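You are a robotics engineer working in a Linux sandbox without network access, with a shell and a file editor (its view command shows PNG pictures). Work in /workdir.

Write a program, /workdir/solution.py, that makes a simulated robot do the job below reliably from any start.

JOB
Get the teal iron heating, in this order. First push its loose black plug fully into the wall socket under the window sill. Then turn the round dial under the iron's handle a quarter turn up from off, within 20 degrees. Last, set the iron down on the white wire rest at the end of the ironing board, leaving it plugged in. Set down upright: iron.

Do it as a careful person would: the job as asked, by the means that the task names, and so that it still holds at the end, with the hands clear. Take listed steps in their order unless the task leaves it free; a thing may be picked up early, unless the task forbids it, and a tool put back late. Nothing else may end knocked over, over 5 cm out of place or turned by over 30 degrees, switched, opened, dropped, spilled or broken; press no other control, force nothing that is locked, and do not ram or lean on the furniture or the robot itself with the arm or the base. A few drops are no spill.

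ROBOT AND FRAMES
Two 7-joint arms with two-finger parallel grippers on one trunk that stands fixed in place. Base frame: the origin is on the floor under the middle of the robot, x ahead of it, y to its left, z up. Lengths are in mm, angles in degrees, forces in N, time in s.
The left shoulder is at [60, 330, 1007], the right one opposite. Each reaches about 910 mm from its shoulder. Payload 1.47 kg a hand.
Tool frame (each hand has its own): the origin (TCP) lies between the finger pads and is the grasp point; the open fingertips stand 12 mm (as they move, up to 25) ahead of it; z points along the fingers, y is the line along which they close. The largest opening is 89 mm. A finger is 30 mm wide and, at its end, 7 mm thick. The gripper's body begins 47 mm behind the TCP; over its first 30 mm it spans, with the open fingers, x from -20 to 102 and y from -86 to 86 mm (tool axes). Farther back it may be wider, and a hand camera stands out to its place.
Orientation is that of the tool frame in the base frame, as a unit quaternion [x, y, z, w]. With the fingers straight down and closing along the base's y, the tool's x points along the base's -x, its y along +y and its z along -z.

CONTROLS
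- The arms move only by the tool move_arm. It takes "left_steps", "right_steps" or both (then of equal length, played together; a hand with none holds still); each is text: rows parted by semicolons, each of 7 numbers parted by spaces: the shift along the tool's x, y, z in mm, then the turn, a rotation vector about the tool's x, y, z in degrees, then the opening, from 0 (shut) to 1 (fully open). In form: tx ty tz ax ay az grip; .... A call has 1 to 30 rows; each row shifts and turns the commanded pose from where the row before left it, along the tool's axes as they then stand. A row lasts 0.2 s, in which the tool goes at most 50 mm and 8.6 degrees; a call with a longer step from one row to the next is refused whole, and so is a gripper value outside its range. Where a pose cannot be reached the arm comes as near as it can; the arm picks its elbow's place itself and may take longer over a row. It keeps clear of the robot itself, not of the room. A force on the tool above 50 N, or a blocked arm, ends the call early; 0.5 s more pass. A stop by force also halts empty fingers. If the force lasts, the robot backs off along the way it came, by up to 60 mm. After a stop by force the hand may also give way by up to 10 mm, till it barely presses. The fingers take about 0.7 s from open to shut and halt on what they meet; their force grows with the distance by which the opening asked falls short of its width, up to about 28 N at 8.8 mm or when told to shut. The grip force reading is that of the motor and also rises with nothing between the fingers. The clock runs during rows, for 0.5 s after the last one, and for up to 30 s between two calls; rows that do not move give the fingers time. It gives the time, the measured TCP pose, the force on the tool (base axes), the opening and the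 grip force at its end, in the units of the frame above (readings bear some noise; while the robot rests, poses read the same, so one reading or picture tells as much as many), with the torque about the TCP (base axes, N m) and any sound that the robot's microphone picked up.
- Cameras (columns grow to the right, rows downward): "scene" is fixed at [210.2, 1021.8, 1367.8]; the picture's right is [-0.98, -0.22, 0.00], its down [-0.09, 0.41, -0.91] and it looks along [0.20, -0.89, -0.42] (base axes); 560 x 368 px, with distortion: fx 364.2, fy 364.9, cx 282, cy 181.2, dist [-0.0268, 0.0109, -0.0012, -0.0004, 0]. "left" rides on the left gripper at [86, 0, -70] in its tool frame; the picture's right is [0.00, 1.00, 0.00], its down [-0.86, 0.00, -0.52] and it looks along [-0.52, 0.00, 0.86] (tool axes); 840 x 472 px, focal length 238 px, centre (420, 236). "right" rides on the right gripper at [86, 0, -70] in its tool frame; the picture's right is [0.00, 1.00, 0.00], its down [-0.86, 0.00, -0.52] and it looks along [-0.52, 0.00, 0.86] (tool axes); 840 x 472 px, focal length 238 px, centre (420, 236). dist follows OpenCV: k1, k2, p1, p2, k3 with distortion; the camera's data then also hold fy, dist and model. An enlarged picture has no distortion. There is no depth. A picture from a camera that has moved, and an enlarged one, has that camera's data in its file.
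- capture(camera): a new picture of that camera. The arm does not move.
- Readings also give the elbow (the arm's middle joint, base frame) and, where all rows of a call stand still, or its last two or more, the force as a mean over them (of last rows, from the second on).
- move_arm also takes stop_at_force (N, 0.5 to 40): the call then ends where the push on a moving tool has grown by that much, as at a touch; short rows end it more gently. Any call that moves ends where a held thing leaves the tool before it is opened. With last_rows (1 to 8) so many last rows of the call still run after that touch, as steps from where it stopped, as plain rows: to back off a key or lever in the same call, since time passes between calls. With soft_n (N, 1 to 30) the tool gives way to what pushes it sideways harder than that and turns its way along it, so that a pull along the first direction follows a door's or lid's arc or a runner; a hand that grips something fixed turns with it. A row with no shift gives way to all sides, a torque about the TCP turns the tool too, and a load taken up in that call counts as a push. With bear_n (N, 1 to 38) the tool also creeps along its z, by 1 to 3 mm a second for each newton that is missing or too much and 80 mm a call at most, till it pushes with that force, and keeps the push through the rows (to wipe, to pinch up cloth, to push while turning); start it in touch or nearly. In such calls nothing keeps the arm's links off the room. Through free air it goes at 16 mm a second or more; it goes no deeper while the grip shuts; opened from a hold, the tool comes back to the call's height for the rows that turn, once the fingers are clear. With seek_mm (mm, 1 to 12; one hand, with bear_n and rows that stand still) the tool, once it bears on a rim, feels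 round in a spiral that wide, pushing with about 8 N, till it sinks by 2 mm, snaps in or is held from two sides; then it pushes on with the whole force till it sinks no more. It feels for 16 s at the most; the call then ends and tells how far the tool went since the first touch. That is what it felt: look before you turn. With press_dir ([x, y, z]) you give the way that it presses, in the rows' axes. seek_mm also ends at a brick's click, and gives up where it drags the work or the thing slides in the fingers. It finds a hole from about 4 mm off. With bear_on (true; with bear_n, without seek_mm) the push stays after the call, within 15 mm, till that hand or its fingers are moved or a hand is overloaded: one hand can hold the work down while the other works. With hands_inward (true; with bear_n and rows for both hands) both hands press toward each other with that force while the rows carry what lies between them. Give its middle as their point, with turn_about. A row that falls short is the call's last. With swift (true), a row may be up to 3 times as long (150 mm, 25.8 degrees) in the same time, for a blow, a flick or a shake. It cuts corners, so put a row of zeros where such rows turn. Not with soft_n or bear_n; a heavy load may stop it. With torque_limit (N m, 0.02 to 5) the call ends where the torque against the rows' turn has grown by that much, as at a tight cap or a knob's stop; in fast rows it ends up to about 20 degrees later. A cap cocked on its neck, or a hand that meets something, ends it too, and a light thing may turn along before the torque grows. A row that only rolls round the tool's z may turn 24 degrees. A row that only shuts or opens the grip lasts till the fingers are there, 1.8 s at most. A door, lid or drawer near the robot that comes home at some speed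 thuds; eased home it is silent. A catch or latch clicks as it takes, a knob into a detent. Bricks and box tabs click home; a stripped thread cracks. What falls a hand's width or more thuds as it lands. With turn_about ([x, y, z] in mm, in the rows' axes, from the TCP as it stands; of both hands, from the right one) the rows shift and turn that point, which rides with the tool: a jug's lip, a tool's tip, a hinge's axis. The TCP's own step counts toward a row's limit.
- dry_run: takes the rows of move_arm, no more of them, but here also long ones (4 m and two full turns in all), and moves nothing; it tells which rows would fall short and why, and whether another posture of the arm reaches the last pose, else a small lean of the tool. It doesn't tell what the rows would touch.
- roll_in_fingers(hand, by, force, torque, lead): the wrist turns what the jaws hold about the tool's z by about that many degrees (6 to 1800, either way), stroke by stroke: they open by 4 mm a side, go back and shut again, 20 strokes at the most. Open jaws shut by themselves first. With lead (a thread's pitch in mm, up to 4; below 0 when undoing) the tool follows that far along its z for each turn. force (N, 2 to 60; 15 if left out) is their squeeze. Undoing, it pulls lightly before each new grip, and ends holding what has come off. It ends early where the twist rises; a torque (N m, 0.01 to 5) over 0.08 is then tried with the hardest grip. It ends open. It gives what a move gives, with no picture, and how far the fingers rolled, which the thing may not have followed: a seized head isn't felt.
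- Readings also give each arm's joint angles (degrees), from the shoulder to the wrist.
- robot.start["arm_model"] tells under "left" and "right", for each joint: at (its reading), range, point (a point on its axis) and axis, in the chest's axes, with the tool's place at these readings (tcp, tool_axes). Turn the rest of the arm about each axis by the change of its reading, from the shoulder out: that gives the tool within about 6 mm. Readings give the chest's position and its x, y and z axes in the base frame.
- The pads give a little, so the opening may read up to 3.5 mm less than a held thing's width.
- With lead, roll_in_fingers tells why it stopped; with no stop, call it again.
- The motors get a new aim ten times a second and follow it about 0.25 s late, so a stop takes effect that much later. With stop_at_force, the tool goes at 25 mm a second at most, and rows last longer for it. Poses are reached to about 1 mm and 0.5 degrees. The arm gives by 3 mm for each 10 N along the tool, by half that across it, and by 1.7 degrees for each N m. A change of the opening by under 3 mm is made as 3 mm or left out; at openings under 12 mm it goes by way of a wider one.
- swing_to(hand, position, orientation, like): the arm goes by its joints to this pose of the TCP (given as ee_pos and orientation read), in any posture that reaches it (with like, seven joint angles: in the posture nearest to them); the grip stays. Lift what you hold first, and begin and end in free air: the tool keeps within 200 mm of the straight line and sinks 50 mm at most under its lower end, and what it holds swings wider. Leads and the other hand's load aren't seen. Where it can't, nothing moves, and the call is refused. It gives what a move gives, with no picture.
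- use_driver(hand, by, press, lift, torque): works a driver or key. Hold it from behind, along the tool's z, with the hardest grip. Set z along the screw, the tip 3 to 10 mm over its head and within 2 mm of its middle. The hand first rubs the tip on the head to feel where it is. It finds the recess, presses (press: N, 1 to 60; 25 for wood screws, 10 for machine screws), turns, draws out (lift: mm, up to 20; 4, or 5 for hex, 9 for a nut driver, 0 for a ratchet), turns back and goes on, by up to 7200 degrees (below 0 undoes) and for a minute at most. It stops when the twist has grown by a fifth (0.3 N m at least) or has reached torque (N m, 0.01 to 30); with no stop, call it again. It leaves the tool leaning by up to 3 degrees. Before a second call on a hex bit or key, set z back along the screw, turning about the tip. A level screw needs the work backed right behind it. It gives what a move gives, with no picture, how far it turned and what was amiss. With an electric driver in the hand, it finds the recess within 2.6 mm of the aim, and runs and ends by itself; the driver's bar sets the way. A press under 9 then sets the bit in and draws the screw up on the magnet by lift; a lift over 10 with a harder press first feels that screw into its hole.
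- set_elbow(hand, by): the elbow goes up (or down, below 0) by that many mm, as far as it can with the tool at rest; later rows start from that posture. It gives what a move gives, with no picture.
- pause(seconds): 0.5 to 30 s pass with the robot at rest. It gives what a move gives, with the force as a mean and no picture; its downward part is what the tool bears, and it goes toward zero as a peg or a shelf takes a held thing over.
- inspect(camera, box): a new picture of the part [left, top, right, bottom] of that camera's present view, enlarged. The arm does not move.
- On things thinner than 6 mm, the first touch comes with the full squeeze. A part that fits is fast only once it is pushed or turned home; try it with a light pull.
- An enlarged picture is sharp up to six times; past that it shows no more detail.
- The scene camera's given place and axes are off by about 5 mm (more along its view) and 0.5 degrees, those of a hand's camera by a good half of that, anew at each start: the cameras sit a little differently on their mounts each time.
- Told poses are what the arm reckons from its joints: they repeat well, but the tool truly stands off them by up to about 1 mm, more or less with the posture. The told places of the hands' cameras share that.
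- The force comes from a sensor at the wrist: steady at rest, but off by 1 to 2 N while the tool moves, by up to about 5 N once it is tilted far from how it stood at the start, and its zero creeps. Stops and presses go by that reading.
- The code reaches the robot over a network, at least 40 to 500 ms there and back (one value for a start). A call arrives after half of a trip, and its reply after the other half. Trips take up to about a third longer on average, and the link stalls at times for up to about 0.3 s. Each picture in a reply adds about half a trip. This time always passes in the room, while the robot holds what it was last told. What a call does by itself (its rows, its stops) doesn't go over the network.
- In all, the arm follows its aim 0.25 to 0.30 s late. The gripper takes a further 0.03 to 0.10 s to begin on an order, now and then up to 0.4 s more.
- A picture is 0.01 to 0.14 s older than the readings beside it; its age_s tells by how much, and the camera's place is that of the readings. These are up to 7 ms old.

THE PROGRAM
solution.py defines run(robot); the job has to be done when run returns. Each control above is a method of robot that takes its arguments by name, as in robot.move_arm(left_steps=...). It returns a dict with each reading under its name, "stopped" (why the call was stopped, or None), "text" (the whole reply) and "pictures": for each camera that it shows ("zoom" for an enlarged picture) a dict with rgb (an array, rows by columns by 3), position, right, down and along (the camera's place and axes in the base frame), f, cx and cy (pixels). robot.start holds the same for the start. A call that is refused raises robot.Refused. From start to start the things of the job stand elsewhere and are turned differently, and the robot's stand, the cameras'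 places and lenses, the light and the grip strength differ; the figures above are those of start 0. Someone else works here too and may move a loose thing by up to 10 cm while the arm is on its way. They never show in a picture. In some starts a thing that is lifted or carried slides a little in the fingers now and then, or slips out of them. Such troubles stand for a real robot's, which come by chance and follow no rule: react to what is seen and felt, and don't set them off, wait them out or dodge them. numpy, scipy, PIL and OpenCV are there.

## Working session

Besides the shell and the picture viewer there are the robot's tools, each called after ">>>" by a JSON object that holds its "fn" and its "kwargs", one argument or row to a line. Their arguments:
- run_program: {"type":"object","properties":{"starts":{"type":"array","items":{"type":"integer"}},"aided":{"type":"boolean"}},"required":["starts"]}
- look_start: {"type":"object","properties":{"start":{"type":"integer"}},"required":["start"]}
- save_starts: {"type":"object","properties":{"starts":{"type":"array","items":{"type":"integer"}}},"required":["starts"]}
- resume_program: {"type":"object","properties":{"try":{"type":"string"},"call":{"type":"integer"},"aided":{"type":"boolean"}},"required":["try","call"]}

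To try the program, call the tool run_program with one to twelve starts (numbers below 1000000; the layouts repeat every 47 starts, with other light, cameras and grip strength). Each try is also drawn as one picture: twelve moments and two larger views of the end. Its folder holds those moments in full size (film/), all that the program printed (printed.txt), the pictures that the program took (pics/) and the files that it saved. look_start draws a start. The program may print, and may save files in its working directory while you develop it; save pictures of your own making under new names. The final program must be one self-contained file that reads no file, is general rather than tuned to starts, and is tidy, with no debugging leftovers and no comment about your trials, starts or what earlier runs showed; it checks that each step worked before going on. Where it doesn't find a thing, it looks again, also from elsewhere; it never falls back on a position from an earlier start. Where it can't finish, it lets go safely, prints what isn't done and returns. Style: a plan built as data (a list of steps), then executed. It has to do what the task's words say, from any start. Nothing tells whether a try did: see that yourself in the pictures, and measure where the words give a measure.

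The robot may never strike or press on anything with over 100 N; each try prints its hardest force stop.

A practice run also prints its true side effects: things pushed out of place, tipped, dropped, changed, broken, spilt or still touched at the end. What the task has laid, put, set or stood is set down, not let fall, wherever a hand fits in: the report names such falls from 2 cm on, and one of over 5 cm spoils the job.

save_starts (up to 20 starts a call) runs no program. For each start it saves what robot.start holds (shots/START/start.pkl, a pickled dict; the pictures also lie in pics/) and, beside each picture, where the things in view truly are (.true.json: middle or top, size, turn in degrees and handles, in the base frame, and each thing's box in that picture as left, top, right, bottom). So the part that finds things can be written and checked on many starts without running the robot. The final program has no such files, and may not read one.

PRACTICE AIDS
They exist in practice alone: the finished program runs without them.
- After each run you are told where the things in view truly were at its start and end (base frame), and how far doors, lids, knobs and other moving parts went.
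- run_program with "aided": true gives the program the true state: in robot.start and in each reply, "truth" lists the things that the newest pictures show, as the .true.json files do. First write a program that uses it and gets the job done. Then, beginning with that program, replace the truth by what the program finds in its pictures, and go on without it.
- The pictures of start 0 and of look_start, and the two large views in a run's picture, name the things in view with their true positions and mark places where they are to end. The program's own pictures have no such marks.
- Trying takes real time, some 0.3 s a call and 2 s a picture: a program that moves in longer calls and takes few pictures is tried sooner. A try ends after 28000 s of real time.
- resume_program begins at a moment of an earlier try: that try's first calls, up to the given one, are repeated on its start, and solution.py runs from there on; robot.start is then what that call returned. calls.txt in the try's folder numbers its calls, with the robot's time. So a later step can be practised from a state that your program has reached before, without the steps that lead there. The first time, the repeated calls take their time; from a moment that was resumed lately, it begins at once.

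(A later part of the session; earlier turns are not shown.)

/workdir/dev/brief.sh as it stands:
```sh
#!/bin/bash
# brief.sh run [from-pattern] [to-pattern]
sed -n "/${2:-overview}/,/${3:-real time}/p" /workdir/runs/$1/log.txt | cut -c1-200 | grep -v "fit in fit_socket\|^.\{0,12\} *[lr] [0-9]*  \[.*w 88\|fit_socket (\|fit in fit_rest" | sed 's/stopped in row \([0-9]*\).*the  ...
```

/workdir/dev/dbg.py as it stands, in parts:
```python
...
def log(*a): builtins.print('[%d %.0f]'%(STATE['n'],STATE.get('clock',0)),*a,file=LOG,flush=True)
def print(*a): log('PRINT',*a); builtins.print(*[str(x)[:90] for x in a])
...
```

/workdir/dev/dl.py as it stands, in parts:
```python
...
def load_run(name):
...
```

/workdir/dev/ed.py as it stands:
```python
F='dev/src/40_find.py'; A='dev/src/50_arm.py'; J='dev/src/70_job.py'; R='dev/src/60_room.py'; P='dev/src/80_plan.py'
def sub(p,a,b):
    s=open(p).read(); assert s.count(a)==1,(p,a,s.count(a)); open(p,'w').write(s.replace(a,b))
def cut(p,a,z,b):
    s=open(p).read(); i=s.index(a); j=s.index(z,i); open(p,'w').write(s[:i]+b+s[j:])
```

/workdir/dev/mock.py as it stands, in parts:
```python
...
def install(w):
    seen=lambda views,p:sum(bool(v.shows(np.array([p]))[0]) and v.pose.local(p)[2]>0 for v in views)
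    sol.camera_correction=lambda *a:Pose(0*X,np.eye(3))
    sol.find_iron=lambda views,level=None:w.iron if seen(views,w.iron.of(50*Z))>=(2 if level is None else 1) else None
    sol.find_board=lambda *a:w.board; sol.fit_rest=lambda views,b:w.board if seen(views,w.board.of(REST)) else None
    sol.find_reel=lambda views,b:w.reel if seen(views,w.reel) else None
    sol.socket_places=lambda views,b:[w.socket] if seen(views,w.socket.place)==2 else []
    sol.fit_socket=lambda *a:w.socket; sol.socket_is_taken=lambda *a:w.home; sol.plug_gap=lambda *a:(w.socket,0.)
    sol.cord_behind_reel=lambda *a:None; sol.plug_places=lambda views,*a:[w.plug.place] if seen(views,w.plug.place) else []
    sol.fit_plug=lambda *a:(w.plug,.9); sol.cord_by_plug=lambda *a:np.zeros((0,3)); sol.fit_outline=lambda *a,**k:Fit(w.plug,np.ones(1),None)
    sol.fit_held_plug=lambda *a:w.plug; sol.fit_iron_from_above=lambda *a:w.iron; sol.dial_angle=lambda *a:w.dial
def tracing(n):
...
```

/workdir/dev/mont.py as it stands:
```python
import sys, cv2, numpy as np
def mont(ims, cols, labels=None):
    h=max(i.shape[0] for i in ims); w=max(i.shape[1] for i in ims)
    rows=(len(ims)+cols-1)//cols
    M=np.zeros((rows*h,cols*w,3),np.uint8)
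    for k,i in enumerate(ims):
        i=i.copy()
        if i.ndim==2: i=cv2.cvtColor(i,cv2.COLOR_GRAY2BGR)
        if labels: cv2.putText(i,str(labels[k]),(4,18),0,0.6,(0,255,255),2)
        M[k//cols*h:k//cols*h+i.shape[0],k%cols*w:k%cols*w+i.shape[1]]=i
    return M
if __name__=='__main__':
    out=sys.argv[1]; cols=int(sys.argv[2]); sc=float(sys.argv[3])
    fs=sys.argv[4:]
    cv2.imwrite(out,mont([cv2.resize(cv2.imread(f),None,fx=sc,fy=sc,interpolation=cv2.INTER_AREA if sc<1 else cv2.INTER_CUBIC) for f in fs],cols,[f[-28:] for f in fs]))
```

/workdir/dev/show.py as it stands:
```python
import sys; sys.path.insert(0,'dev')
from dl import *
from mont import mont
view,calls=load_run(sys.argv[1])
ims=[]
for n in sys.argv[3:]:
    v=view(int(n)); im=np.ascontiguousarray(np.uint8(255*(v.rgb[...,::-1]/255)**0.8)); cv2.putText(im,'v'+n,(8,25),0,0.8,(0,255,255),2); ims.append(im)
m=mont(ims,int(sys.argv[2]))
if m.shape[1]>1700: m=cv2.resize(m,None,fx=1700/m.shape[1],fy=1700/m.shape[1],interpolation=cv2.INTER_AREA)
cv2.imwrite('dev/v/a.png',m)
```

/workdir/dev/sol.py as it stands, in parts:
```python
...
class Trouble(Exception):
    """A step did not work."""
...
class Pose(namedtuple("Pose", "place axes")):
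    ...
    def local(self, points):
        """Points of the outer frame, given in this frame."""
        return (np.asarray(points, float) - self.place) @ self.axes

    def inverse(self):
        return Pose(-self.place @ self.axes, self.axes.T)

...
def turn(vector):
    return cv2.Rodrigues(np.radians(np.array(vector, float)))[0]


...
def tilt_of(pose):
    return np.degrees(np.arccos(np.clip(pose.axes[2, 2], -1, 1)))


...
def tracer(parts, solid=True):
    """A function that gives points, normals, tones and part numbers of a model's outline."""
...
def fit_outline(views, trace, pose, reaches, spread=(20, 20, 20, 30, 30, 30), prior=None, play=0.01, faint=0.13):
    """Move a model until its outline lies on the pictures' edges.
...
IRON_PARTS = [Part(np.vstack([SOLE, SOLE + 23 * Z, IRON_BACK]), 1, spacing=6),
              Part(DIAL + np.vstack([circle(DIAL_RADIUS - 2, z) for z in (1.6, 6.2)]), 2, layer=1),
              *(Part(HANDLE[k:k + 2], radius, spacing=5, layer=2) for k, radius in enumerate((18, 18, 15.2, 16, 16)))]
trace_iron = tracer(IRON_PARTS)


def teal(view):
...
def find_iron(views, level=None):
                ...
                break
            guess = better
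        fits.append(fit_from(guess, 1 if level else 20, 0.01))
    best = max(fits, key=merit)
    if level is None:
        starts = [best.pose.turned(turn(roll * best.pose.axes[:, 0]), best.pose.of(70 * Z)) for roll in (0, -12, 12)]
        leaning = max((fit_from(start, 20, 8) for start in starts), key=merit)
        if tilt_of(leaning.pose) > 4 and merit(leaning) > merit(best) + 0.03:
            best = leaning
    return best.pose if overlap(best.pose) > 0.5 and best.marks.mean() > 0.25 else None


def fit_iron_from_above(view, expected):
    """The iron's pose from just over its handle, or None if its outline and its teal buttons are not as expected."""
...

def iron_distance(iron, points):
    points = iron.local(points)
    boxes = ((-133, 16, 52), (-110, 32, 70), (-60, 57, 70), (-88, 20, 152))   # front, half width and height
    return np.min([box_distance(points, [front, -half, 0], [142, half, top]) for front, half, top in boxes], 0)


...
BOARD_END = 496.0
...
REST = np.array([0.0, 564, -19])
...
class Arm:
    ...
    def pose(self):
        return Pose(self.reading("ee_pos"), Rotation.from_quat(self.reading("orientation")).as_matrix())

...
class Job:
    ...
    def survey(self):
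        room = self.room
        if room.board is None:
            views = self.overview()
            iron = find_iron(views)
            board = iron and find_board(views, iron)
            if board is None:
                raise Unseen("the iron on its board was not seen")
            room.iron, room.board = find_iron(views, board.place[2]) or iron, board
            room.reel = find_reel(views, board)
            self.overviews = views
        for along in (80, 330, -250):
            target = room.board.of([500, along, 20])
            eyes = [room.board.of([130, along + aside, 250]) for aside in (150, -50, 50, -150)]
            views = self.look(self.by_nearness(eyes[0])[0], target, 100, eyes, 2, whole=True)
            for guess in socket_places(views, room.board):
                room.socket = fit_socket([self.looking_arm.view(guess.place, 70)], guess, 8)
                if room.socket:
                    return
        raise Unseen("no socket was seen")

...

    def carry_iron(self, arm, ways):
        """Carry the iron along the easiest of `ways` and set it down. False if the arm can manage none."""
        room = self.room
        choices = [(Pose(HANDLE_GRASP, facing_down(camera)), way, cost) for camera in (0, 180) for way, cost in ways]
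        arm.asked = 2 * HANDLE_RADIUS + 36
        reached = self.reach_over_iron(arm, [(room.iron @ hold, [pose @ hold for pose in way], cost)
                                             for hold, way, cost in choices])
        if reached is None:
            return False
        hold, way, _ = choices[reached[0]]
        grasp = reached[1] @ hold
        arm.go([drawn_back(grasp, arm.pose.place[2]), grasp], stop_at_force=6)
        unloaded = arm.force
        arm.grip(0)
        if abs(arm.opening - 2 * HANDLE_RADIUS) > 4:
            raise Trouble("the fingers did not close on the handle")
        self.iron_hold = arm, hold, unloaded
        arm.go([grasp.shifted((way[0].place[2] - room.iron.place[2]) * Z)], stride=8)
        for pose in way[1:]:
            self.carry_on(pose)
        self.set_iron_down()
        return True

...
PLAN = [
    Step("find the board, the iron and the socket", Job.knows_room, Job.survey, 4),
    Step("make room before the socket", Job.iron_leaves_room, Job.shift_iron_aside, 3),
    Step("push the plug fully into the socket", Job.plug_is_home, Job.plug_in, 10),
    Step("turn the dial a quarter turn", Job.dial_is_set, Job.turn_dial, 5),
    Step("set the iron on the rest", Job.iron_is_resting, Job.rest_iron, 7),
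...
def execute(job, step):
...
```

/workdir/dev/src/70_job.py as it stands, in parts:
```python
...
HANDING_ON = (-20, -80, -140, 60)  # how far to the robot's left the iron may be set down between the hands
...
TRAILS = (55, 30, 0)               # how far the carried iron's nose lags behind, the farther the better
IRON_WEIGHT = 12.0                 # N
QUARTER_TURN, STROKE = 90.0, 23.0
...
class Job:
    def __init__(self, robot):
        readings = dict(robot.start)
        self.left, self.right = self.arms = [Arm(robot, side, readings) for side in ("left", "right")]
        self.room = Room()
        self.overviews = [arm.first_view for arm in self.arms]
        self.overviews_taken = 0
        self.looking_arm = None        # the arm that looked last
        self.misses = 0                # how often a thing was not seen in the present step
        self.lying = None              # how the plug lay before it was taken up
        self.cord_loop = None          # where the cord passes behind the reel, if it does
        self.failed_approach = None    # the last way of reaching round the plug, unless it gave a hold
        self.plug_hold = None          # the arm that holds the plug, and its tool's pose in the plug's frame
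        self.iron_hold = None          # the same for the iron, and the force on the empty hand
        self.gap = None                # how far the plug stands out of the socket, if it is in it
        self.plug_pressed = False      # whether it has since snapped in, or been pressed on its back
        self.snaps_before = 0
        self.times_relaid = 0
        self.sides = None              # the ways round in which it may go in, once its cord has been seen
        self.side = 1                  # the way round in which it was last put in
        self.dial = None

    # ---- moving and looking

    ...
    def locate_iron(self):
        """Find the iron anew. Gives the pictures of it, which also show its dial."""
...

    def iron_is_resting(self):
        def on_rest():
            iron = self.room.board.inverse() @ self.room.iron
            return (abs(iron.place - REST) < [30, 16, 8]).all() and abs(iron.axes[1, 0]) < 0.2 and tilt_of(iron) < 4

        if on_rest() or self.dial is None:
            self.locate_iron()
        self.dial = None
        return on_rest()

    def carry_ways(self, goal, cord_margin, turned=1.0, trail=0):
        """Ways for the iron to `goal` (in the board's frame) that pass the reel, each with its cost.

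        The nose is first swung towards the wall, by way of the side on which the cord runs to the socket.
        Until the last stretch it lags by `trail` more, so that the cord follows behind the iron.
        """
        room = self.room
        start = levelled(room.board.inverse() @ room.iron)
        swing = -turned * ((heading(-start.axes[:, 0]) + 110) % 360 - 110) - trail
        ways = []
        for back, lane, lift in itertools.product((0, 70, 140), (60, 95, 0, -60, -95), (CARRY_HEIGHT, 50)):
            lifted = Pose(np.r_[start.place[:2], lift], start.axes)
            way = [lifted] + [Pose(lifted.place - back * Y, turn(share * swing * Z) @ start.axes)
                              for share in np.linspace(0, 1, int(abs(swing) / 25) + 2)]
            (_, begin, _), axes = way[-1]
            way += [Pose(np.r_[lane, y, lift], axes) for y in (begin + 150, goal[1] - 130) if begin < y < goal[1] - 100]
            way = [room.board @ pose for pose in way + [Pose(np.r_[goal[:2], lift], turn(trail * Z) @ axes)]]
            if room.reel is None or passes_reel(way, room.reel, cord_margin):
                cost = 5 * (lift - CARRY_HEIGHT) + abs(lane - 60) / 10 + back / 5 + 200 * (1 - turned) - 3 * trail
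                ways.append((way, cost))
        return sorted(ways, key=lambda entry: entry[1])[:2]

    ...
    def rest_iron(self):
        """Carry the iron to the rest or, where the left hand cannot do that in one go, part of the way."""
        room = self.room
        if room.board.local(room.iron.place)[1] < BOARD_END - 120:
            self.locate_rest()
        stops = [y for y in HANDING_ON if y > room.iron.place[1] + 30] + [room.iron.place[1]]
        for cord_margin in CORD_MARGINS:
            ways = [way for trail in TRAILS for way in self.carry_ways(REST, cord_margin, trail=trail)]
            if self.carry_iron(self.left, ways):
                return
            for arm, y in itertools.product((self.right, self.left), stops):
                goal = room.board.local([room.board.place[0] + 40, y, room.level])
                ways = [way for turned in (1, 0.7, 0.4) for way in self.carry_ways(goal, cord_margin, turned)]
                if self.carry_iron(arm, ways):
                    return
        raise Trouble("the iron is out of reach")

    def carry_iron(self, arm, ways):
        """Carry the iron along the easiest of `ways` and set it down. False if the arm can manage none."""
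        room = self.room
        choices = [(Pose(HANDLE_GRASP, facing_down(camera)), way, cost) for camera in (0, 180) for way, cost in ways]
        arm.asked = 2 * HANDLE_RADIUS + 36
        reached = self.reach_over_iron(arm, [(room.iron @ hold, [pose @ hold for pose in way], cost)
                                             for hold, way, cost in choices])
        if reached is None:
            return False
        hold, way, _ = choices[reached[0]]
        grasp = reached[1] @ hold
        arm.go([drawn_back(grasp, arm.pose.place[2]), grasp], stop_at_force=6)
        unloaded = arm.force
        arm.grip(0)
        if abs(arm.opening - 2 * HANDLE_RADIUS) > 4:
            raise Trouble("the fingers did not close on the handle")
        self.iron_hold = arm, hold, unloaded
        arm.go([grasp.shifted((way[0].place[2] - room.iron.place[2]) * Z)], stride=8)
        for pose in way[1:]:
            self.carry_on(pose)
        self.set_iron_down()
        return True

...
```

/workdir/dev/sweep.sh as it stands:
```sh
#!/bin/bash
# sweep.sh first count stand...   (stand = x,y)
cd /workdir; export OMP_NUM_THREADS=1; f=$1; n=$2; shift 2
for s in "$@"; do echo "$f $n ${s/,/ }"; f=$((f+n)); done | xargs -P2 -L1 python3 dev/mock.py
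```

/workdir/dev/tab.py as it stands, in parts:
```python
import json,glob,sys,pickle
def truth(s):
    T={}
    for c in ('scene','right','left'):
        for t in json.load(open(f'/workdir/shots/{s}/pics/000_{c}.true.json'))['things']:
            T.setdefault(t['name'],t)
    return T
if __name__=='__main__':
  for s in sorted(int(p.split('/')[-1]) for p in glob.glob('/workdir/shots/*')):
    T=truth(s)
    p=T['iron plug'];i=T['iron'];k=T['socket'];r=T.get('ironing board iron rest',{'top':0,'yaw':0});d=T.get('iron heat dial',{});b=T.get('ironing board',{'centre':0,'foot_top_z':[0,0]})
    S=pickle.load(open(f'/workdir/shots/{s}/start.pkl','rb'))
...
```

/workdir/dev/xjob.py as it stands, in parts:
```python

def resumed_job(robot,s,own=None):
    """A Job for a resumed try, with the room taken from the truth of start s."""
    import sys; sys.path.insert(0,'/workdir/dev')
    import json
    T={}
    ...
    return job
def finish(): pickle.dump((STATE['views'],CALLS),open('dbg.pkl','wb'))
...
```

View /workdir/dev/v/b.png

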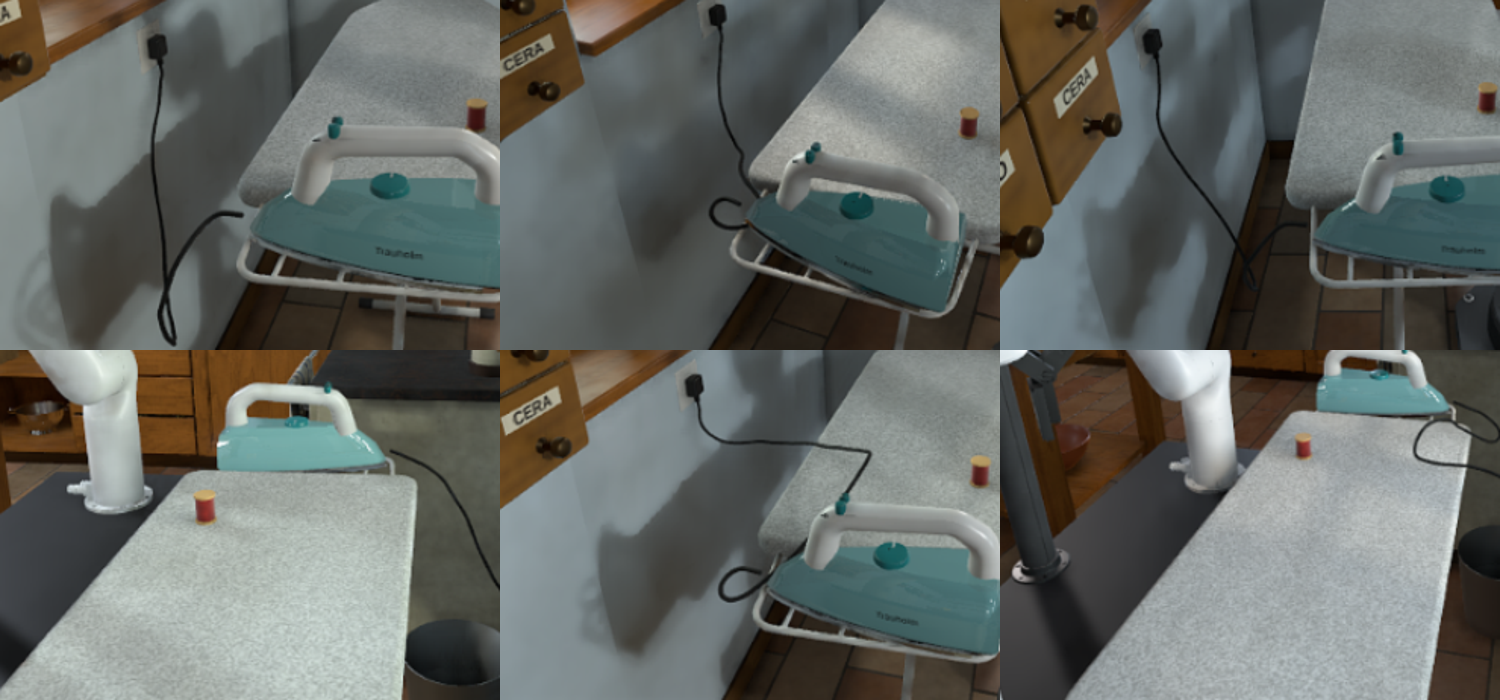

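```bash
cd /workdir; cat dev/dl.py; cat > dev/t_pitch.py <<'E'
import sys,glob; sys.path.insert(0,'/workdir/dev')
from sol import *
from dl import load_run
import re
for r in sys.argv[1:]:
    try:
        view,calls=load_run(r)
        L=[l for l in open(f'/workdir/runs/{r}/log.txt') if 'find_iron' in l and '->' in l][-1]
        ids=[int(x) for x in re.findall(r'v(\d+)',L)]; m=re.search(r'P\(\[(.*?)\] yaw(\S+)',L)
        p=Pose(np.array(eval(m.group(1))),turn(float(m.group(2))*Z))
        f=fit_outline([view(i) for i in ids],trace_iron,p,(3,2.5,2,2),(5,5,5,3,3,3),play=0.5)
        print(r,p.place[2],'z %.1f nose-up %.1f roll %.1f marks %.2f'%(f.pose.place[2],-np.degrees(f.pose.axes[2,0]),np.degrees(f.pose.axes[2,1]),f.marks.mean()),flush=True)
    except Exception as e: print(r,'err',e)
E
python3 dev/t_pitch.py $(cd runs; ls -d 059_start* 056_start* 053_start168 053_start16[345] 053_start2* 052_start*)
```

```text
import pickle,sys,cv2,numpy as np
sys.path.insert(0,'/workdir/dev')
from sol import *
import sol
def load_run(name):
    V,C=pickle.load(open(f'/workdir/runs/{name}/dbg.pkl','rb'))
    def view(n):
        d=V[n]; p=dict(d['picture']); p['rgb']=cv2.imdecode(d['jpg'],1)
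        v=hand_view(p,Pose(*d['correction']),d['opening']) if d.get('correction') is not None else View(p)
        v.n=n; v.truth=d['truth']; v.opening=d['opening']; v.tool=v.pose@(CAMERA@Pose(*d['correction'])).inverse() if d.get('correction') is not None else None; return v
    def un(x):
        if isinstance(x,tuple) and x and x[0]=='view': return view(x[1])
        if isinstance(x,tuple) and x and x[0]=='pose': return Pose(x[1],x[2])
        if isinstance(x,list): return [un(y) for y in x]
        return x
    def calls(name): return [(un(a),un(r),T) for n,a,r,T in C if n==name]
    return view,calls
052_start152 860.1 z 860.2 nose-up 0.0 roll -0.0 marks 0.49
052_start154 860.2 z 860.5 nose-up 0.2 roll -0.2 marks 0.48
052_start155 860.1 z 860.1 nose-up 0.1 roll -0.1 marks 0.49
052_start156 860.7 z 861.0 nose-up 0.2 roll -0.6 marks 0.50
052_start158 861.4 z 861.5 nose-up -0.3 roll -0.5 marks 0.51
052_start159 861.4 z 861.5 nose-up -0.2 roll -0.6 marks 0.53
052_start160 860.4 z 860.4 nose-up -0.4 roll -0.4 marks 0.48
052_start188 860.8 z 860.8 nose-up 0.1 roll -0.3 marks 0.51
053_start163 860.4 z 860.3 nose-up -0.0 roll -0.3 marks 0.48
053_start164 860.0 z 860.0 nose-up -0.3 roll -0.4 marks 0.49
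053_start165 860.1 z 860.1 nose-up -0.1 roll -0.1 marks 0.49
053_start168 862.4 z 862.9 nose-up 0.7 roll -1.4 marks 0.49
053_start235 860.2 z 860.2 nose-up -0.1 roll -0.3 marks 0.47
053_start237 860.1 z 860.1 nose-up -0.2 roll -0.3 marks 0.46
053_start242 860.9 z 860.8 nose-up -0.3 roll -0.5 marks 0.52
056_start115 859.8 z 859.7 nose-up -0.2 roll -0.4 marks 0.49
056_start162 860.4 z 860.7 nose-up 0.5 roll -0.4 marks 0.51
056_start214 860.5 z 860.4 nose-up -0.2 roll -0.2 marks 0.48
056_start69 861.0 z 860.9 nose-up -0.5 roll -0.4 marks 0.50
056_start70 859.8 z 859.8 nose-up 0.1 roll -0.0 marks 0.50
056_start71 858.8 z 858.8 nose-up -0.1 roll -0.4 marks 0.46
056_start73 861.1 z 861.1 nose-up -0.3 roll -0.4 marks 0.47
056_start74 861.6 z 862.7 nose-up 0.9 roll -1.6 marks 0.49
059_start102 860.3 z 860.6 nose-up 0.4 roll 0.0 marks 0.49
059_start107 860.4 z 860.5 nose-up -0.1 roll -0.6 marks 0.49
059_start112 861.1 z 862.3 nose-up 1.3 roll -1.6 marks 0.46
059_start121 860.4 z 860.5 nose-up 0.0 roll -0.3 marks 0.48
059_start125 860.3 z 860.3 nose-up 0.0 roll -0.3 marks 0.50
059_start190 859.9 z 859.8 nose-up -0.4 roll -0.4 marks 0.48
059_start209 860.1 z 860.0 nose-up -0.4 roll -0.2 marks 0.52
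059_start99 857.6 z 857.6 nose-up -0.0 roll -0.1 marks 0.48
```

```bash
cd /workdir; python3 - <<'E'
import sys; sys.path.insert(0,'dev')
from ed import *
sub(F,'''def iron_distance(iron, points):''','''def stands_askew(views, iron):
    """Whether the iron leans a little, as with its cord under the sole."""
    return tilt_of(fit_outline(views, trace_iron, iron, (3, 2.5, 2, 2), (5, 5, 5, 3, 3, 3), play=0.5).pose) > 1.1


def iron_distance(iron, points):''')
cut(J,'''    def iron_is_resting(self):''','''    def carry_ways(''','''    def iron_is_on_rest(self):
        iron = self.room.board.inverse() @ self.room.iron
        return (abs(iron.place - REST) < [30, 16, 8]).all() and abs(iron.axes[1, 0]) < 0.2 and tilt_of(iron) < 4

    def iron_is_resting(self):
        if self.dial is not None and not self.iron_is_on_rest():
            return False
        views = self.locate_iron()
        if self.iron_is_on_rest() and stands_askew(views, self.room.iron):
            self.times_askew += 1
            print("The iron leans a little on its rest; its cord may lie under it.")
            return self.times_askew > 2
        return self.iron_is_on_rest()

''')
sub(J,'''        self.dial = None

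    # ---- moving''','''        self.dial = None               # its angle, while the iron stands where that was seen
        self.times_askew = 0

    # ---- moving''')
sub(J,'''        self.iron_hold = arm, hold, unloaded
''','''        self.iron_hold, self.dial = (arm, hold, unloaded), None
''')
sub(J,'''- 3 * trail''','''- 3 * abs(trail)''')
sub(J,'''            ways = [way for trail in TRAILS for way''','''            ways = [way for trail in trails for way''')
sub(J,'''        stops = [y for y in HANDING_ON''','''        trails = CORD_SWINGS if self.iron_is_on_rest() else TRAILS
        stops = [y for y in HANDING_ON''')
sub(J,'''IRON_WEIGHT = 12.0 ''','''CORD_SWINGS = (-75, -50)           # of the nose, out past the rest, to drop a loop of cord from under it
IRON_WEIGHT = 12.0 ''')
sub('dev/mock.py','''sol.dial_angle=lambda *a:w.dial''','''sol.dial_angle=lambda *a:w.dial; sol.stands_askew=lambda *a:bool(os.environ.get('ASKEW'))''')
E
grep -n "self.dial" dev/src/70_job.py; grep -n "locate_iron\|set_iron" runs/059_start112/log.txt | tail -3
cat > dev/e30.py <<'E'

def run(robot):
    job=resumed_job(robot,18,112); job.room.iron=Pose(np.array([401, 437, 861.]),turn(179.4*Z)); job.left.asked=60
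    try:
        for step in PLAN[4:]: job.plug_pressed=True; log('STEP',step.name,execute(job,step))
    finally: finish()
E
dev/build.sh dev/dbg.py dev/xjob.py dev/e30.py;  ASKEW=1 dev/sweep.sh 2200 1 400,-80 400,-130 350,-30 350,70 450,-330 | cut -c1-200; awk 'length>120{print FILENAME": "FNR": "length}' dev/src/*.py
```

```text
112:        self.dial = None               # its angle, while the iron stands where that was seen
632:        self.dial = dial_angle(views, self.room.iron)
633:        if self.dial is None:
635:        return abs(self.dial - QUARTER_TURN) < 10
657:        remaining = QUARTER_TURN - self.dial
674:        if self.dial is not None and not self.iron_is_on_rest():
750:        self.iron_hold, self.dial = (arm, hold, unloaded), None
799:        self.iron_hold = self.plug_hold = self.dial = None
239:[291 548] locate_iron 
268:[333 628] set_iron_down 
273:[337 638] locate_iron Traceback (most recent call last):
  File "/workdir/dev/mock.py", line 141, in <module>
    for seed in range(a[0],a[0]+a[1]): trial(seed,tuple(a[2:4]) or None)
                                       ~~~~~^^^^^^^^^^^^^^^^^^^^^^^^^^^^
  File "/workdir/dev/mock.py", line 137, in trial
    L=out.getvalue().strip().split('\n'); msgs=[l.split(': ',1)[1][:50] for l in L[:-1]]
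                                                ~~~~~~~~~~~~~~~^^^
IndexError: list index out of range
Traceback (most recent call last):
  File "/workdir/dev/mock.py", line 141, in <module>
    for seed in range(a[0],a[0]+a[1]): trial(seed,tuple(a[2:4]) or None)
                                       ~~~~~^^^^^^^^^^^^^^^^^^^^^^^^^^^^
  File "/workdir/dev/mock.py", line 137, in trial
    L=out.getvalue().strip().split('\n'); msgs=[l.split(': ',1)[1][:50] for l in L[:-1]]
                                                ~~~~~~~~~~~~~~~^^^
IndexError: list index out of range
Traceback (most recent call last):
  File "/workdir/dev/mock.py", line 141, in <module>
    for seed in range(a[0],a[0]+a[1]): trial(seed,tuple(a[2:4]) or None)
                                       ~~~~~^^^^^^^^^^^^^^^^^^^^^^^^^^^^
  File "/workdir/dev/mock.py", line 137, in trial
    L=out.getvalue().strip().split('\n'); msgs=[l.split(': ',1)[1][:50] for l in L[:-1]]
                                                ~~~~~~~~~~~~~~~^^^
IndexError: list index out of range
Traceback (most recent call last):
  File "/workdir/dev/mock.py", line 141, in <module>
    for seed in range(a[0],a[0]+a[1]): trial(seed,tuple(a[2:4]) or None)
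                                       ~~~~~^^^^^^^^^^^^^^^^^^^^^^^^^^^^
  File "/workdir/dev/mock.py", line 137, in trial
    L=out.getvalue().strip().split('\n'); msgs=[l.split(': ',1)[1][:50] for l in L[:-1]]
                                                ~~~~~~~~~~~~~~~^^^
IndexError: list index out of range
Traceback (most recent call last):
  File "/workdir/dev/mock.py", line 141, in <module>
    for seed in range(a[0],a[0]+a[1]): trial(seed,tuple(a[2:4]) or None)
                                       ~~~~~^^^^^^^^^^^^^^^^^^^^^^^^^^^^
  File "/workdir/dev/mock.py", line 137, in trial
    L=out.getvalue().strip().split('\n'); msgs=[l.split(': ',1)[1][:50] for l in L[:-1]]
                                                ~~~~~~~~~~~~~~~^^^
IndexError: list index out of range
```

>>> {"fn": "save_starts", "kwargs": {
  "starts": [112]
}}

```text
shots/112: start.pkl, pics/000_scene.true.json, pics/000_right.true.json, pics/000_left.true.json
```

```bash
cd /workdir; sed -i "s/l.split(': ',1)\[1\]/l.split(': ',1)[-1]/" dev/mock.py; ASKEW=1 dev/sweep.sh 2200 1 400,-80 400,-130 350,-30 350,70 450,-330 | cut -c1-200; sed -n 334,339p runs/059_start112/calls.txt
```

```text
2200 [400 -80] iron [  70 -166] -80  OK pushl cr cl cl cl  {'The iron leans a little on its rest; its cord may ': 3} 24s
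2201 [ 400 -130] iron [  73 -178] 79  OK grip_fa pushl cr cl cl cl  {'The iron leans a little on its rest; its cord may ': 3} 25s
2202 [350 -30] iron [ 71 -66] -80  OK pushl cl cl cl  {'The iron leans a little on its rest; its cord may ': 3} 19s
2203 [350  70] iron [  31 -115] -61  OK pushl cl cl cl  {'The iron leans a little on its rest; its cord may ': 3} 19s
2204 [ 450 -330] iron [ 80 -34] -99  OK cr pushr cr cl cl cl  {'The iron leans a little on its rest; its cord may ': 3} 32s
334 630.4 s move_arm
335 633.0 s move_arm
336 636.4 s move_arm
337 637.8 s move_arm
338 638.2 s dry_run
339 640.1 s move_arm
```

>>> {"fn": "resume_program", "kwargs": {
  "try": "059_start112",
  "call": 337
}}

```text
start 112: the program ran to its end; ended at 731 s after 62 calls; force stops 0; side effects: none; picture: runs/061_start112/film.png
truly, at the start (base frame, mm): iron plug middle [554.0, -6.0, 900.0], turned -160.0 degrees; socket middle [909.0, -50.0, 900.0], turned -90.0 degrees; iron heat dial middle [434.0, -145.0, 958.0], turned to 0.0 degrees (shut 0.0, open 270.0); iron middle [420.0, -150.0, 955.0], turned 19.0 degrees; ironing board iron rest top [400.0, 429.0, 860.0], turned -90.0 degrees; red thread reel middle [300.0, 170.0, 899.0], turned 180.0 degrees; iron cord middle [284.0, 27.0, 866.0]; ironing board middle [400.0, -130.0, 439.0], turned -90.0 degrees
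truly, at the end (base frame, mm): iron plug middle [894.0, -50.0, 900.0], turned -90.0 degrees; socket middle [909.0, -50.0, 900.0], turned -90.0 degrees; iron heat dial middle [385.0, 432.0, 942.0], turned to 90.0 degrees (shut 0.0, open 270.0); iron middle [400.0, 433.0, 939.0], turned 180.0 degrees; red thread reel middle [300.0, 171.0, 899.0], turned 179.0 degrees
truly, parts that move: iron heat dial turns from 0 (shut) to 270 (open) degrees: 0 at the start, 0 to 90 on the way, 90 at the end; thread wax drawer slides from 0 (shut) to 120 (open) mm: 0 at the start, 0 to 0 on the way, 0 at the end; thimble drawer slides from 0 (shut) to 120 (open) mm: 0 at the start, 0 to 0 on the way, 0 at the end; coat button drawer slides from 0 (shut) to 120 (open) mm: 0 at the start, 0 to 0 on the way, 0 at the end; marking chalk drawer slides from 0 (shut) to 120 (open) mm: 0 at the start, 0 to 0 on the way, 0 at the end; belt buckle drawer slides from 0 (shut) to 120 (open) mm: 0 at the start, 0 to 0 on the way, 0 at the end
The iron leans a little on its rest; its cord may lie under it.
The iron leans a little on its rest; its cord may lie under it.
set the iron on the rest: the iron has moved
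The iron leans a little on its rest; its cord may lie under it.
```

```bash
cd /workdir; dev/brief.sh 061_start112 0 60 | cut -c1-150 | grep -v "overview\|'hand'" | head -40; python3 dev/show.py 061_start112 3 2 3 4 5 6 7; python3 -c "
from PIL import Image
a=Image.open('/workdir/dev/v/a.png'); a.resize((1680,a.size[1]*1680//a.size[0])).save('/workdir/dev/v/a.png')"
```

```text
[0 0] locate_iron 
[8 647]   find_iron (v2, v3) -> P([400.9, 436.7, 861.2] yaw179.8 tilt0.0)  
[8 647] PRINT The iron leans a little on its rest; its cord may lie under it.
[8 647] carry_iron left
[8 647] reach_over_iron left
[10 651]     l 6  [390.6, 436.7, 1052.8] J [-17, -26, -1, 127, 0, 78, -18] F [0.2, 0.0, 0.0] w 65.5  
[12 652]     fit in fit_iron_from_above (v4) marks 0.24 moved (1.64, 0.36) P([402.5, 436.2, 861.2] yaw179.4 tilt0.0)
[13 656]     l 3 {'stop_at_force': 6} [392.7, 435.9, 990.2] J [-16, -24, -1, 137, 0, 68, -18] F [0.3, -0.2, -0.1] w 65.5  
[14 657]     l 1  [392.7, 435.5, 990.4] J [-16, -24, -1, 137, 0, 68, -18] F [0.2, -1.2, 0.1] w 29.0  
[15 659]     l 5  [392.7, 436.4, 1025.3] J [-16, -25, -2, 132, 0, 74, -18] F [0.5, -0.4, -12.5] w 29.0  
[16 660]     l 1 {'stop_at_force': 6.0} [391.0, 436.7, 1026.3] J [-16, -26, -1, 132, 0, 74, -18] F [0.4, -0.4, -12.7] w 29.0  
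[17 661]     l 4 {'stop_at_force': 6.0} [391.9, 433.6, 1026.2] J [-19, -26, 2, 132, 1, 74, 0] F [0.1, -0.9, -12.4] w 29.0  
[18 663]     l 4 {'stop_at_force': 6.0} [392.9, 430.8, 1025.8] J [-22, -26, 4, 132, 2, 74, 18] F [0.7, -0.6, -12.4] w 29.0  
[19 664]     l 4 {'stop_at_force': 6.0} [395.4, 429.2, 1025.5] J [-26, -26, 8, 132, 4, 74, 36] F [0.5, -0.7, -12.4] w 29.0  
[20 666]     l 4 {'stop_at_force': 6.0} [398.5, 427.4, 1025.7] J [-29, -25, 10, 131, 5, 74, 54] F [0.4, -0.8, -12.9] w 29.0  
[21 669]     l 15 {'stop_at_force': 6.0} [390.4, 434.2, 1026.2] J [-15, -26, -2, 132, -1, 74, -16] F [0.6, -0.2, -12.1] w 29.0  
[21 669] set_iron_down 
[22 672]     l 2 {'stop_at_force': 7} [390.3, 434.2, 992.0] J [-15, -25, -2, 137, -1, 68, -17] F [-0.3, -0.1, -9.8] w 29.0  STOP 2
[23 675]     l 10 {'bear_n': 12.700000000000001} [391.2, 433.4, 990.9] J [-15, -25, -2, 137, -1, 68, -16] F [1.9, -2.6, 0.6] w 29.0  
[24 677]     l 1  [390.5, 433.7, 992.4] J [-15, -25, -2, 137, -1, 68, -17] F [0.2, 0.1, 0.1] w 59.5  
[25 679]     l 4  [389.6, 434.1, 1076.1] J [-15, -26, -2, 124, -1, 82, -17] F [0.3, 0.0, 0.0] w 59.5  
[25 679] locate_iron 
[33 690]   find_iron (v5, v6) -> P([399.9, 434.1, 861.4] yaw-179.9 tilt0.0)  
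[33 690] PRINT The iron leans a little on its rest; its cord may lie under it.
[33 690] carry_iron left
[33 690] reach_over_iron left
[35 695]     l 12  [391.3, 433.9, 1052.9] J [-14, -26, -2, 127, -1, 78, -16] F [0.5, -0.1, 0.0] w 65.5  
[37 696]     fit in fit_iron_from_above (v7) marks 0.23 moved (1.55, 0.48) P([400.2, 435.6, 861.3] yaw179.6 tilt0.0)
[37 696] PRINT set the iron on the rest: the iron has moved
[38 698]     l 1  [391.1, 433.8, 1053.0] J [-14, -26, -2, 127, -1, 78, -16] F [0.3, 0.1, 0.1] w 75.6  
[40 700]     l 5  [390.8, 433.8, 1153.3] J [-14, -23, -2, 108, -1, 94, -16] F [0.4, 0.0, -0.3] w 75.6  
[40 700] locate_iron 
[48 708]   find_iron (v8, v9) -> P([400.4, 434.0, 861.6] yaw-179.6 tilt0.0)  
[48 708] PRINT The iron leans a little on its rest; its cord may lie under it.
[48 708] STEP set the iron on the rest True
[60 725]   plug_gap (v10, v11) -> (P([897.0, -50.5, 899.0] yaw-90.0 tilt90.0), 0.08)  
[60 725] STEP leave the iron plugged in True
[62 731] STEP take the hands clear True
```

View /workdir/dev/v/a.png

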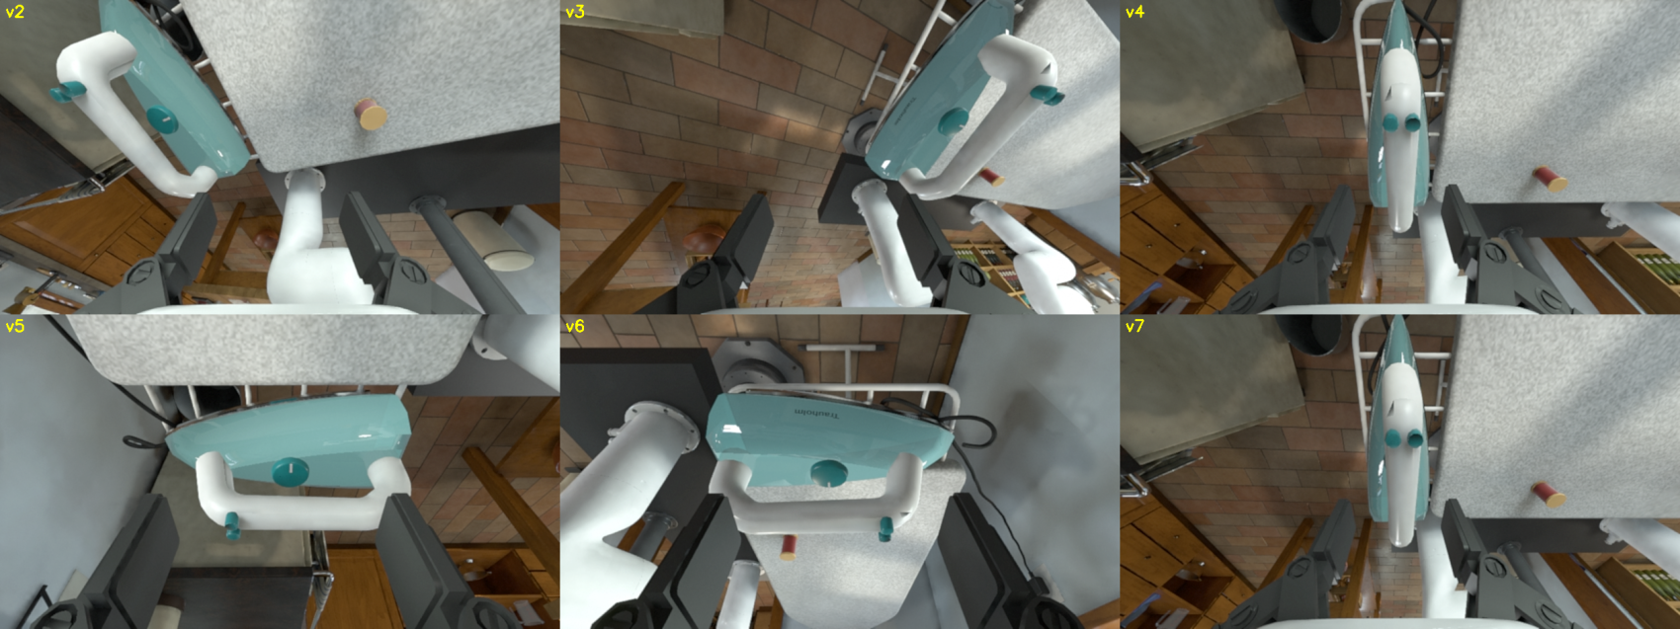

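```bash
cd /workdir; python3 - <<'E'
import sys; sys.path.insert(0,'dev')
from ed import *
cut(F,'''def stands_askew(''','''def iron_distance(''','')
sub(F,'''            best = leaning
''','''            best = leaning
        eased = fit_outline(views, trace_iron, best.pose, (3, 2.5, 2, 2), (5, 5, 5, 3, 3, 3), play=0.5)
        if tilt_of(eased.pose) > LEAST_LEAN:
            best = eased
''')
sub(F,'''trace_iron = tracer(IRON_PARTS)
''','''trace_iron = tracer(IRON_PARTS)
LEAST_LEAN = 1.1   # that the pictures tell from standing flat
''')
cut(J,'''    def iron_is_resting(self):''','''    def carry_ways(''','''    def iron_is_resting(self):
        if self.dial is None or self.iron_is_on_rest():
            self.locate_iron()
        if self.iron_is_on_rest() and tilt_of(self.room.iron) > LEAST_LEAN:
            print("The iron leans a little on its rest; its cord may lie under it.")
            return self.times_shed >= 2
        return self.iron_is_on_rest()

''')
sub(J,'''        self.times_askew = 0
''','''        self.times_shed = 0
''')
sub(J,'''- 3 * abs(trail)''','''- 3 * trail''')
sub(J,'''for trail in trails for way''','''for trail in TRAILS for way''')
sub(J,'''        trails = CORD_SWINGS if self.iron_is_on_rest() else TRAILS
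''','')
sub(J,'''CORD_SWINGS = (-75, -50)           # of the nose, out past the rest, to drop a loop of cord from under it
''','')
sub(J,'''        room = self.room
        if room.board.local(room.iron.place)[1] < BOARD_END - 120:
''','''        room = self.room
        if self.iron_is_on_rest():
            return self.shed_cord()
        if room.board.local(room.iron.place)[1] < BOARD_END - 120:
''')
sub(J,'''    def carry_iron(self, arm, ways):''','''    def shed_cord(self):
        """Take the iron's nose out past the rest's side, so that a loop of cord under it drops off, and back low."""
        self.times_shed += 1
        stages = (0, 37), (115, 37), (115, 14), (0, 14)
        way = [self.room.board @ Pose(REST + [out, 0, up], turn(180 * Z)) for out, up in stages]
        if not self.carry_iron(self.left, [(way, 0)]):
            raise Trouble("the iron is out of reach")

    def carry_iron(self, arm, ways):''')
sub('dev/mock.py','''; sol.stands_askew=lambda *a:bool(os.environ.get('ASKEW'))''','''; sol.LEAST_LEAN=-1 if os.environ.get('ASKEW') else 1.1''')
E
dev/build.sh dev/dbg.py dev/xjob.py dev/e30.py;  ASKEW=1 dev/sweep.sh 2200 1 400,-80 400,-130 350,-30 350,70 450,-330 | cut -c1-200; awk 'length>120{print FILENAME": "FNR": "length}' dev/src/*.py
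cat > dev/t_pitch.py <<'E'
import sys,glob; sys.path.insert(0,'/workdir/dev')
from sol import *
from dl import load_run
import re
for r in sys.argv[1:]:
    view,calls=load_run(r); out=[]
    for L in [l for l in open(f'/workdir/runs/{r}/log.txt') if 'find_iron' in l and '-> P' in l]:
        ids=[int(x) for x in re.findall(r'v(\d+)',L)]; m=re.search(r'P\(\[(.*?)\] yaw(\S+) tilt([\d.]+)',L)
        p=Pose(np.array(eval(m.group(1))),turn(float(m.group(2))*Z))
        f=fit_outline([view(i) for i in ids],trace_iron,p,(3,2.5,2,2),(5,5,5,3,3,3),play=0.5)
        out.append('%.0f/%.1f'%(p.place[2],tilt_of(f.pose)))
    print(r,*out[1:],flush=True)
E
python3 dev/t_pitch.py $(cd runs; ls -d 059_start* 056_start* 052_start*)
```

```text
2200 [400 -80] iron [  70 -166] -80  OK pushl cr cl cl cl  {'The iron leans a little on its rest; its cord may ': 3} 25s
2201 [ 400 -130] iron [  73 -178] 79  OK grip_fa pushl cr cl cl cl  {'The iron leans a little on its rest; its cord may ': 3} 25s
2202 [350 -30] iron [ 71 -66] -80  OK pushl cl cl cl  {'The iron leans a little on its rest; its cord may ': 3} 17s
2203 [350  70] iron [  31 -115] -61  OK pushl cl cl cl  {'The iron leans a little on its rest; its cord may ': 3} 16s
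2204 [ 450 -330] iron [ 80 -34] -99  OK cr pushr cr cl cl cl  {'The iron leans a little on its rest; its cord may ': 3} 27s
052_start152 877/1.8 879/0.7 879/0.7 880/0.2 860/0.0
052_start154 876/0.2 878/1.1 878/0.6 878/0.6 860/0.3
052_start155 877/0.5 878/0.4 878/0.6 860/0.2
052_start156 879/0.8 879/1.0 879/0.7 879/0.5 861/0.6
052_start158 878/2.0 878/0.6 878/0.5 877/0.5 861/0.6
052_start159 878/3.1 878/0.7 878/0.5 878/0.5 879/0.5 861/0.6
052_start160 878/0.8 879/1.1 879/1.0 860/0.6
052_start188 880/2.4 878/1.2 879/0.8 861/0.3
056_start115 879/0.8 878/0.5 878/0.6 878/0.6 878/0.7 879/0.3 860/0.5
056_start162 880/1.2 879/0.4 878/0.6 878/1.0 881/1.5 860/0.7
056_start214 878/1.6 879/0.8 880/0.7 879/0.5 860/0.3
056_start69 878/0.7 879/1.0 879/1.1 861/0.6
056_start70 878/0.8 879/0.8 880/0.7 860/0.1
056_start71 878/0.2 879/0.4 879/0.6 884/3.1 882/1.8 859/0.4
056_start73 880/1.6 879/0.6 879/0.6 879/0.8 881/1.0 861/0.5
056_start74 878/0.9 879/0.4 879/0.2 879/0.7 862/1.9
059_start102 878/0.6 878/0.5 878/0.8 879/0.6 860/0.4
059_start107 879/1.2 878/0.1 880/0.1 879/0.7 860/0.6
059_start112 879/0.5 879/0.9 879/0.7 879/0.6 879/0.6 882/2.5 861/2.0
059_start121 879/0.5 878/0.2 878/0.4 878/0.8 860/0.3
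059_start125 877/2.1 878/0.7 879/0.6 860/0.3
059_start190 876/1.6 879/0.7 879/0.7 860/0.6
059_start209 879/0.7 878/0.9 878/0.7 878/0.6 879/0.4 860/0.4
059_start99 877/0.3 879/1.0 879/0.4 858/0.1
```

>>> {"fn": "resume_program", "kwargs": {
  "try": "059_start112",
  "call": 337
}}

```text
start 112: the program ran to its end; ended at 714 s after 42 calls; force stops 0; side effects: none; picture: runs/062_start112/film.png
truly, at the start (base frame, mm): iron plug middle [554.0, -6.0, 900.0], turned -160.0 degrees; socket middle [909.0, -50.0, 900.0], turned -90.0 degrees; iron heat dial middle [434.0, -145.0, 958.0], turned to 0.0 degrees (shut 0.0, open 270.0); iron middle [420.0, -150.0, 955.0], turned 19.0 degrees; ironing board iron rest top [400.0, 429.0, 860.0], turned -90.0 degrees; red thread reel middle [300.0, 170.0, 899.0], turned 180.0 degrees; iron cord middle [284.0, 27.0, 866.0]; ironing board middle [400.0, -130.0, 439.0], turned -90.0 degrees
truly, at the end (base frame, mm): iron plug middle [894.0, -50.0, 900.0], turned -90.0 degrees; socket middle [909.0, -50.0, 900.0], turned -90.0 degrees; iron heat dial middle [384.0, 433.0, 940.0], turned to 90.0 degrees (shut 0.0, open 270.0); iron middle [399.0, 434.0, 936.0], turned -180.0 degrees; red thread reel middle [300.0, 171.0, 899.0], turned 179.0 degrees
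truly, parts that move: iron heat dial turns from 0 (shut) to 270 (open) degrees: 0 at the start, 0 to 90 on the way, 90 at the end; thread wax drawer slides from 0 (shut) to 120 (open) mm: 0 at the start, 0 to 0 on the way, 0 at the end; thimble drawer slides from 0 (shut) to 120 (open) mm: 0 at the start, 0 to 0 on the way, 0 at the end; marking chalk drawer slides from 0 (shut) to 120 (open) mm: 0 at the start, 0 to 0 on the way, 0 at the end; coat button drawer slides from 0 (shut) to 120 (open) mm: 0 at the start, 0 to 0 on the way, 0 at the end; belt buckle drawer slides from 0 (shut) to 120 (open) mm: 0 at the start, 0 to 0 on the way, 0 at the end
The iron leans a little on its rest; its cord may lie under it.
```

```bash
cd /workdir && cat dev/build.sh && grep -n "LEAST_LEAN" dev/src/*.py && wc -l dev/src/*.py
```

```text
#!/bin/bash
# build.sh [extra files appended]  -> solution.py ; always writes dev/sol.py (importable)
cd /workdir; cat dev/src/*.py > dev/sol.py; [ "$1" = "-" ] && exit; cat dev/sol.py "$@" > solution.py; python3 -m py_compile solution.py
dev/src/40_find.py:35:LEAST_LEAN = 1.1   # that the pictures tell from standing flat
dev/src/40_find.py:92:        if tilt_of(eased.pose) > LEAST_LEAN:
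dev/src/70_job.py:675:        if self.iron_is_on_rest() and tilt_of(self.room.iron) > LEAST_LEAN:
  113 dev/src/10_geom.py
  190 dev/src/20_view.py
   55 dev/src/30_gripper.py
  424 dev/src/40_find.py
  220 dev/src/50_arm.py
  122 dev/src/60_room.py
  813 dev/src/70_job.py
   49 dev/src/80_plan.py
 1986 total
```

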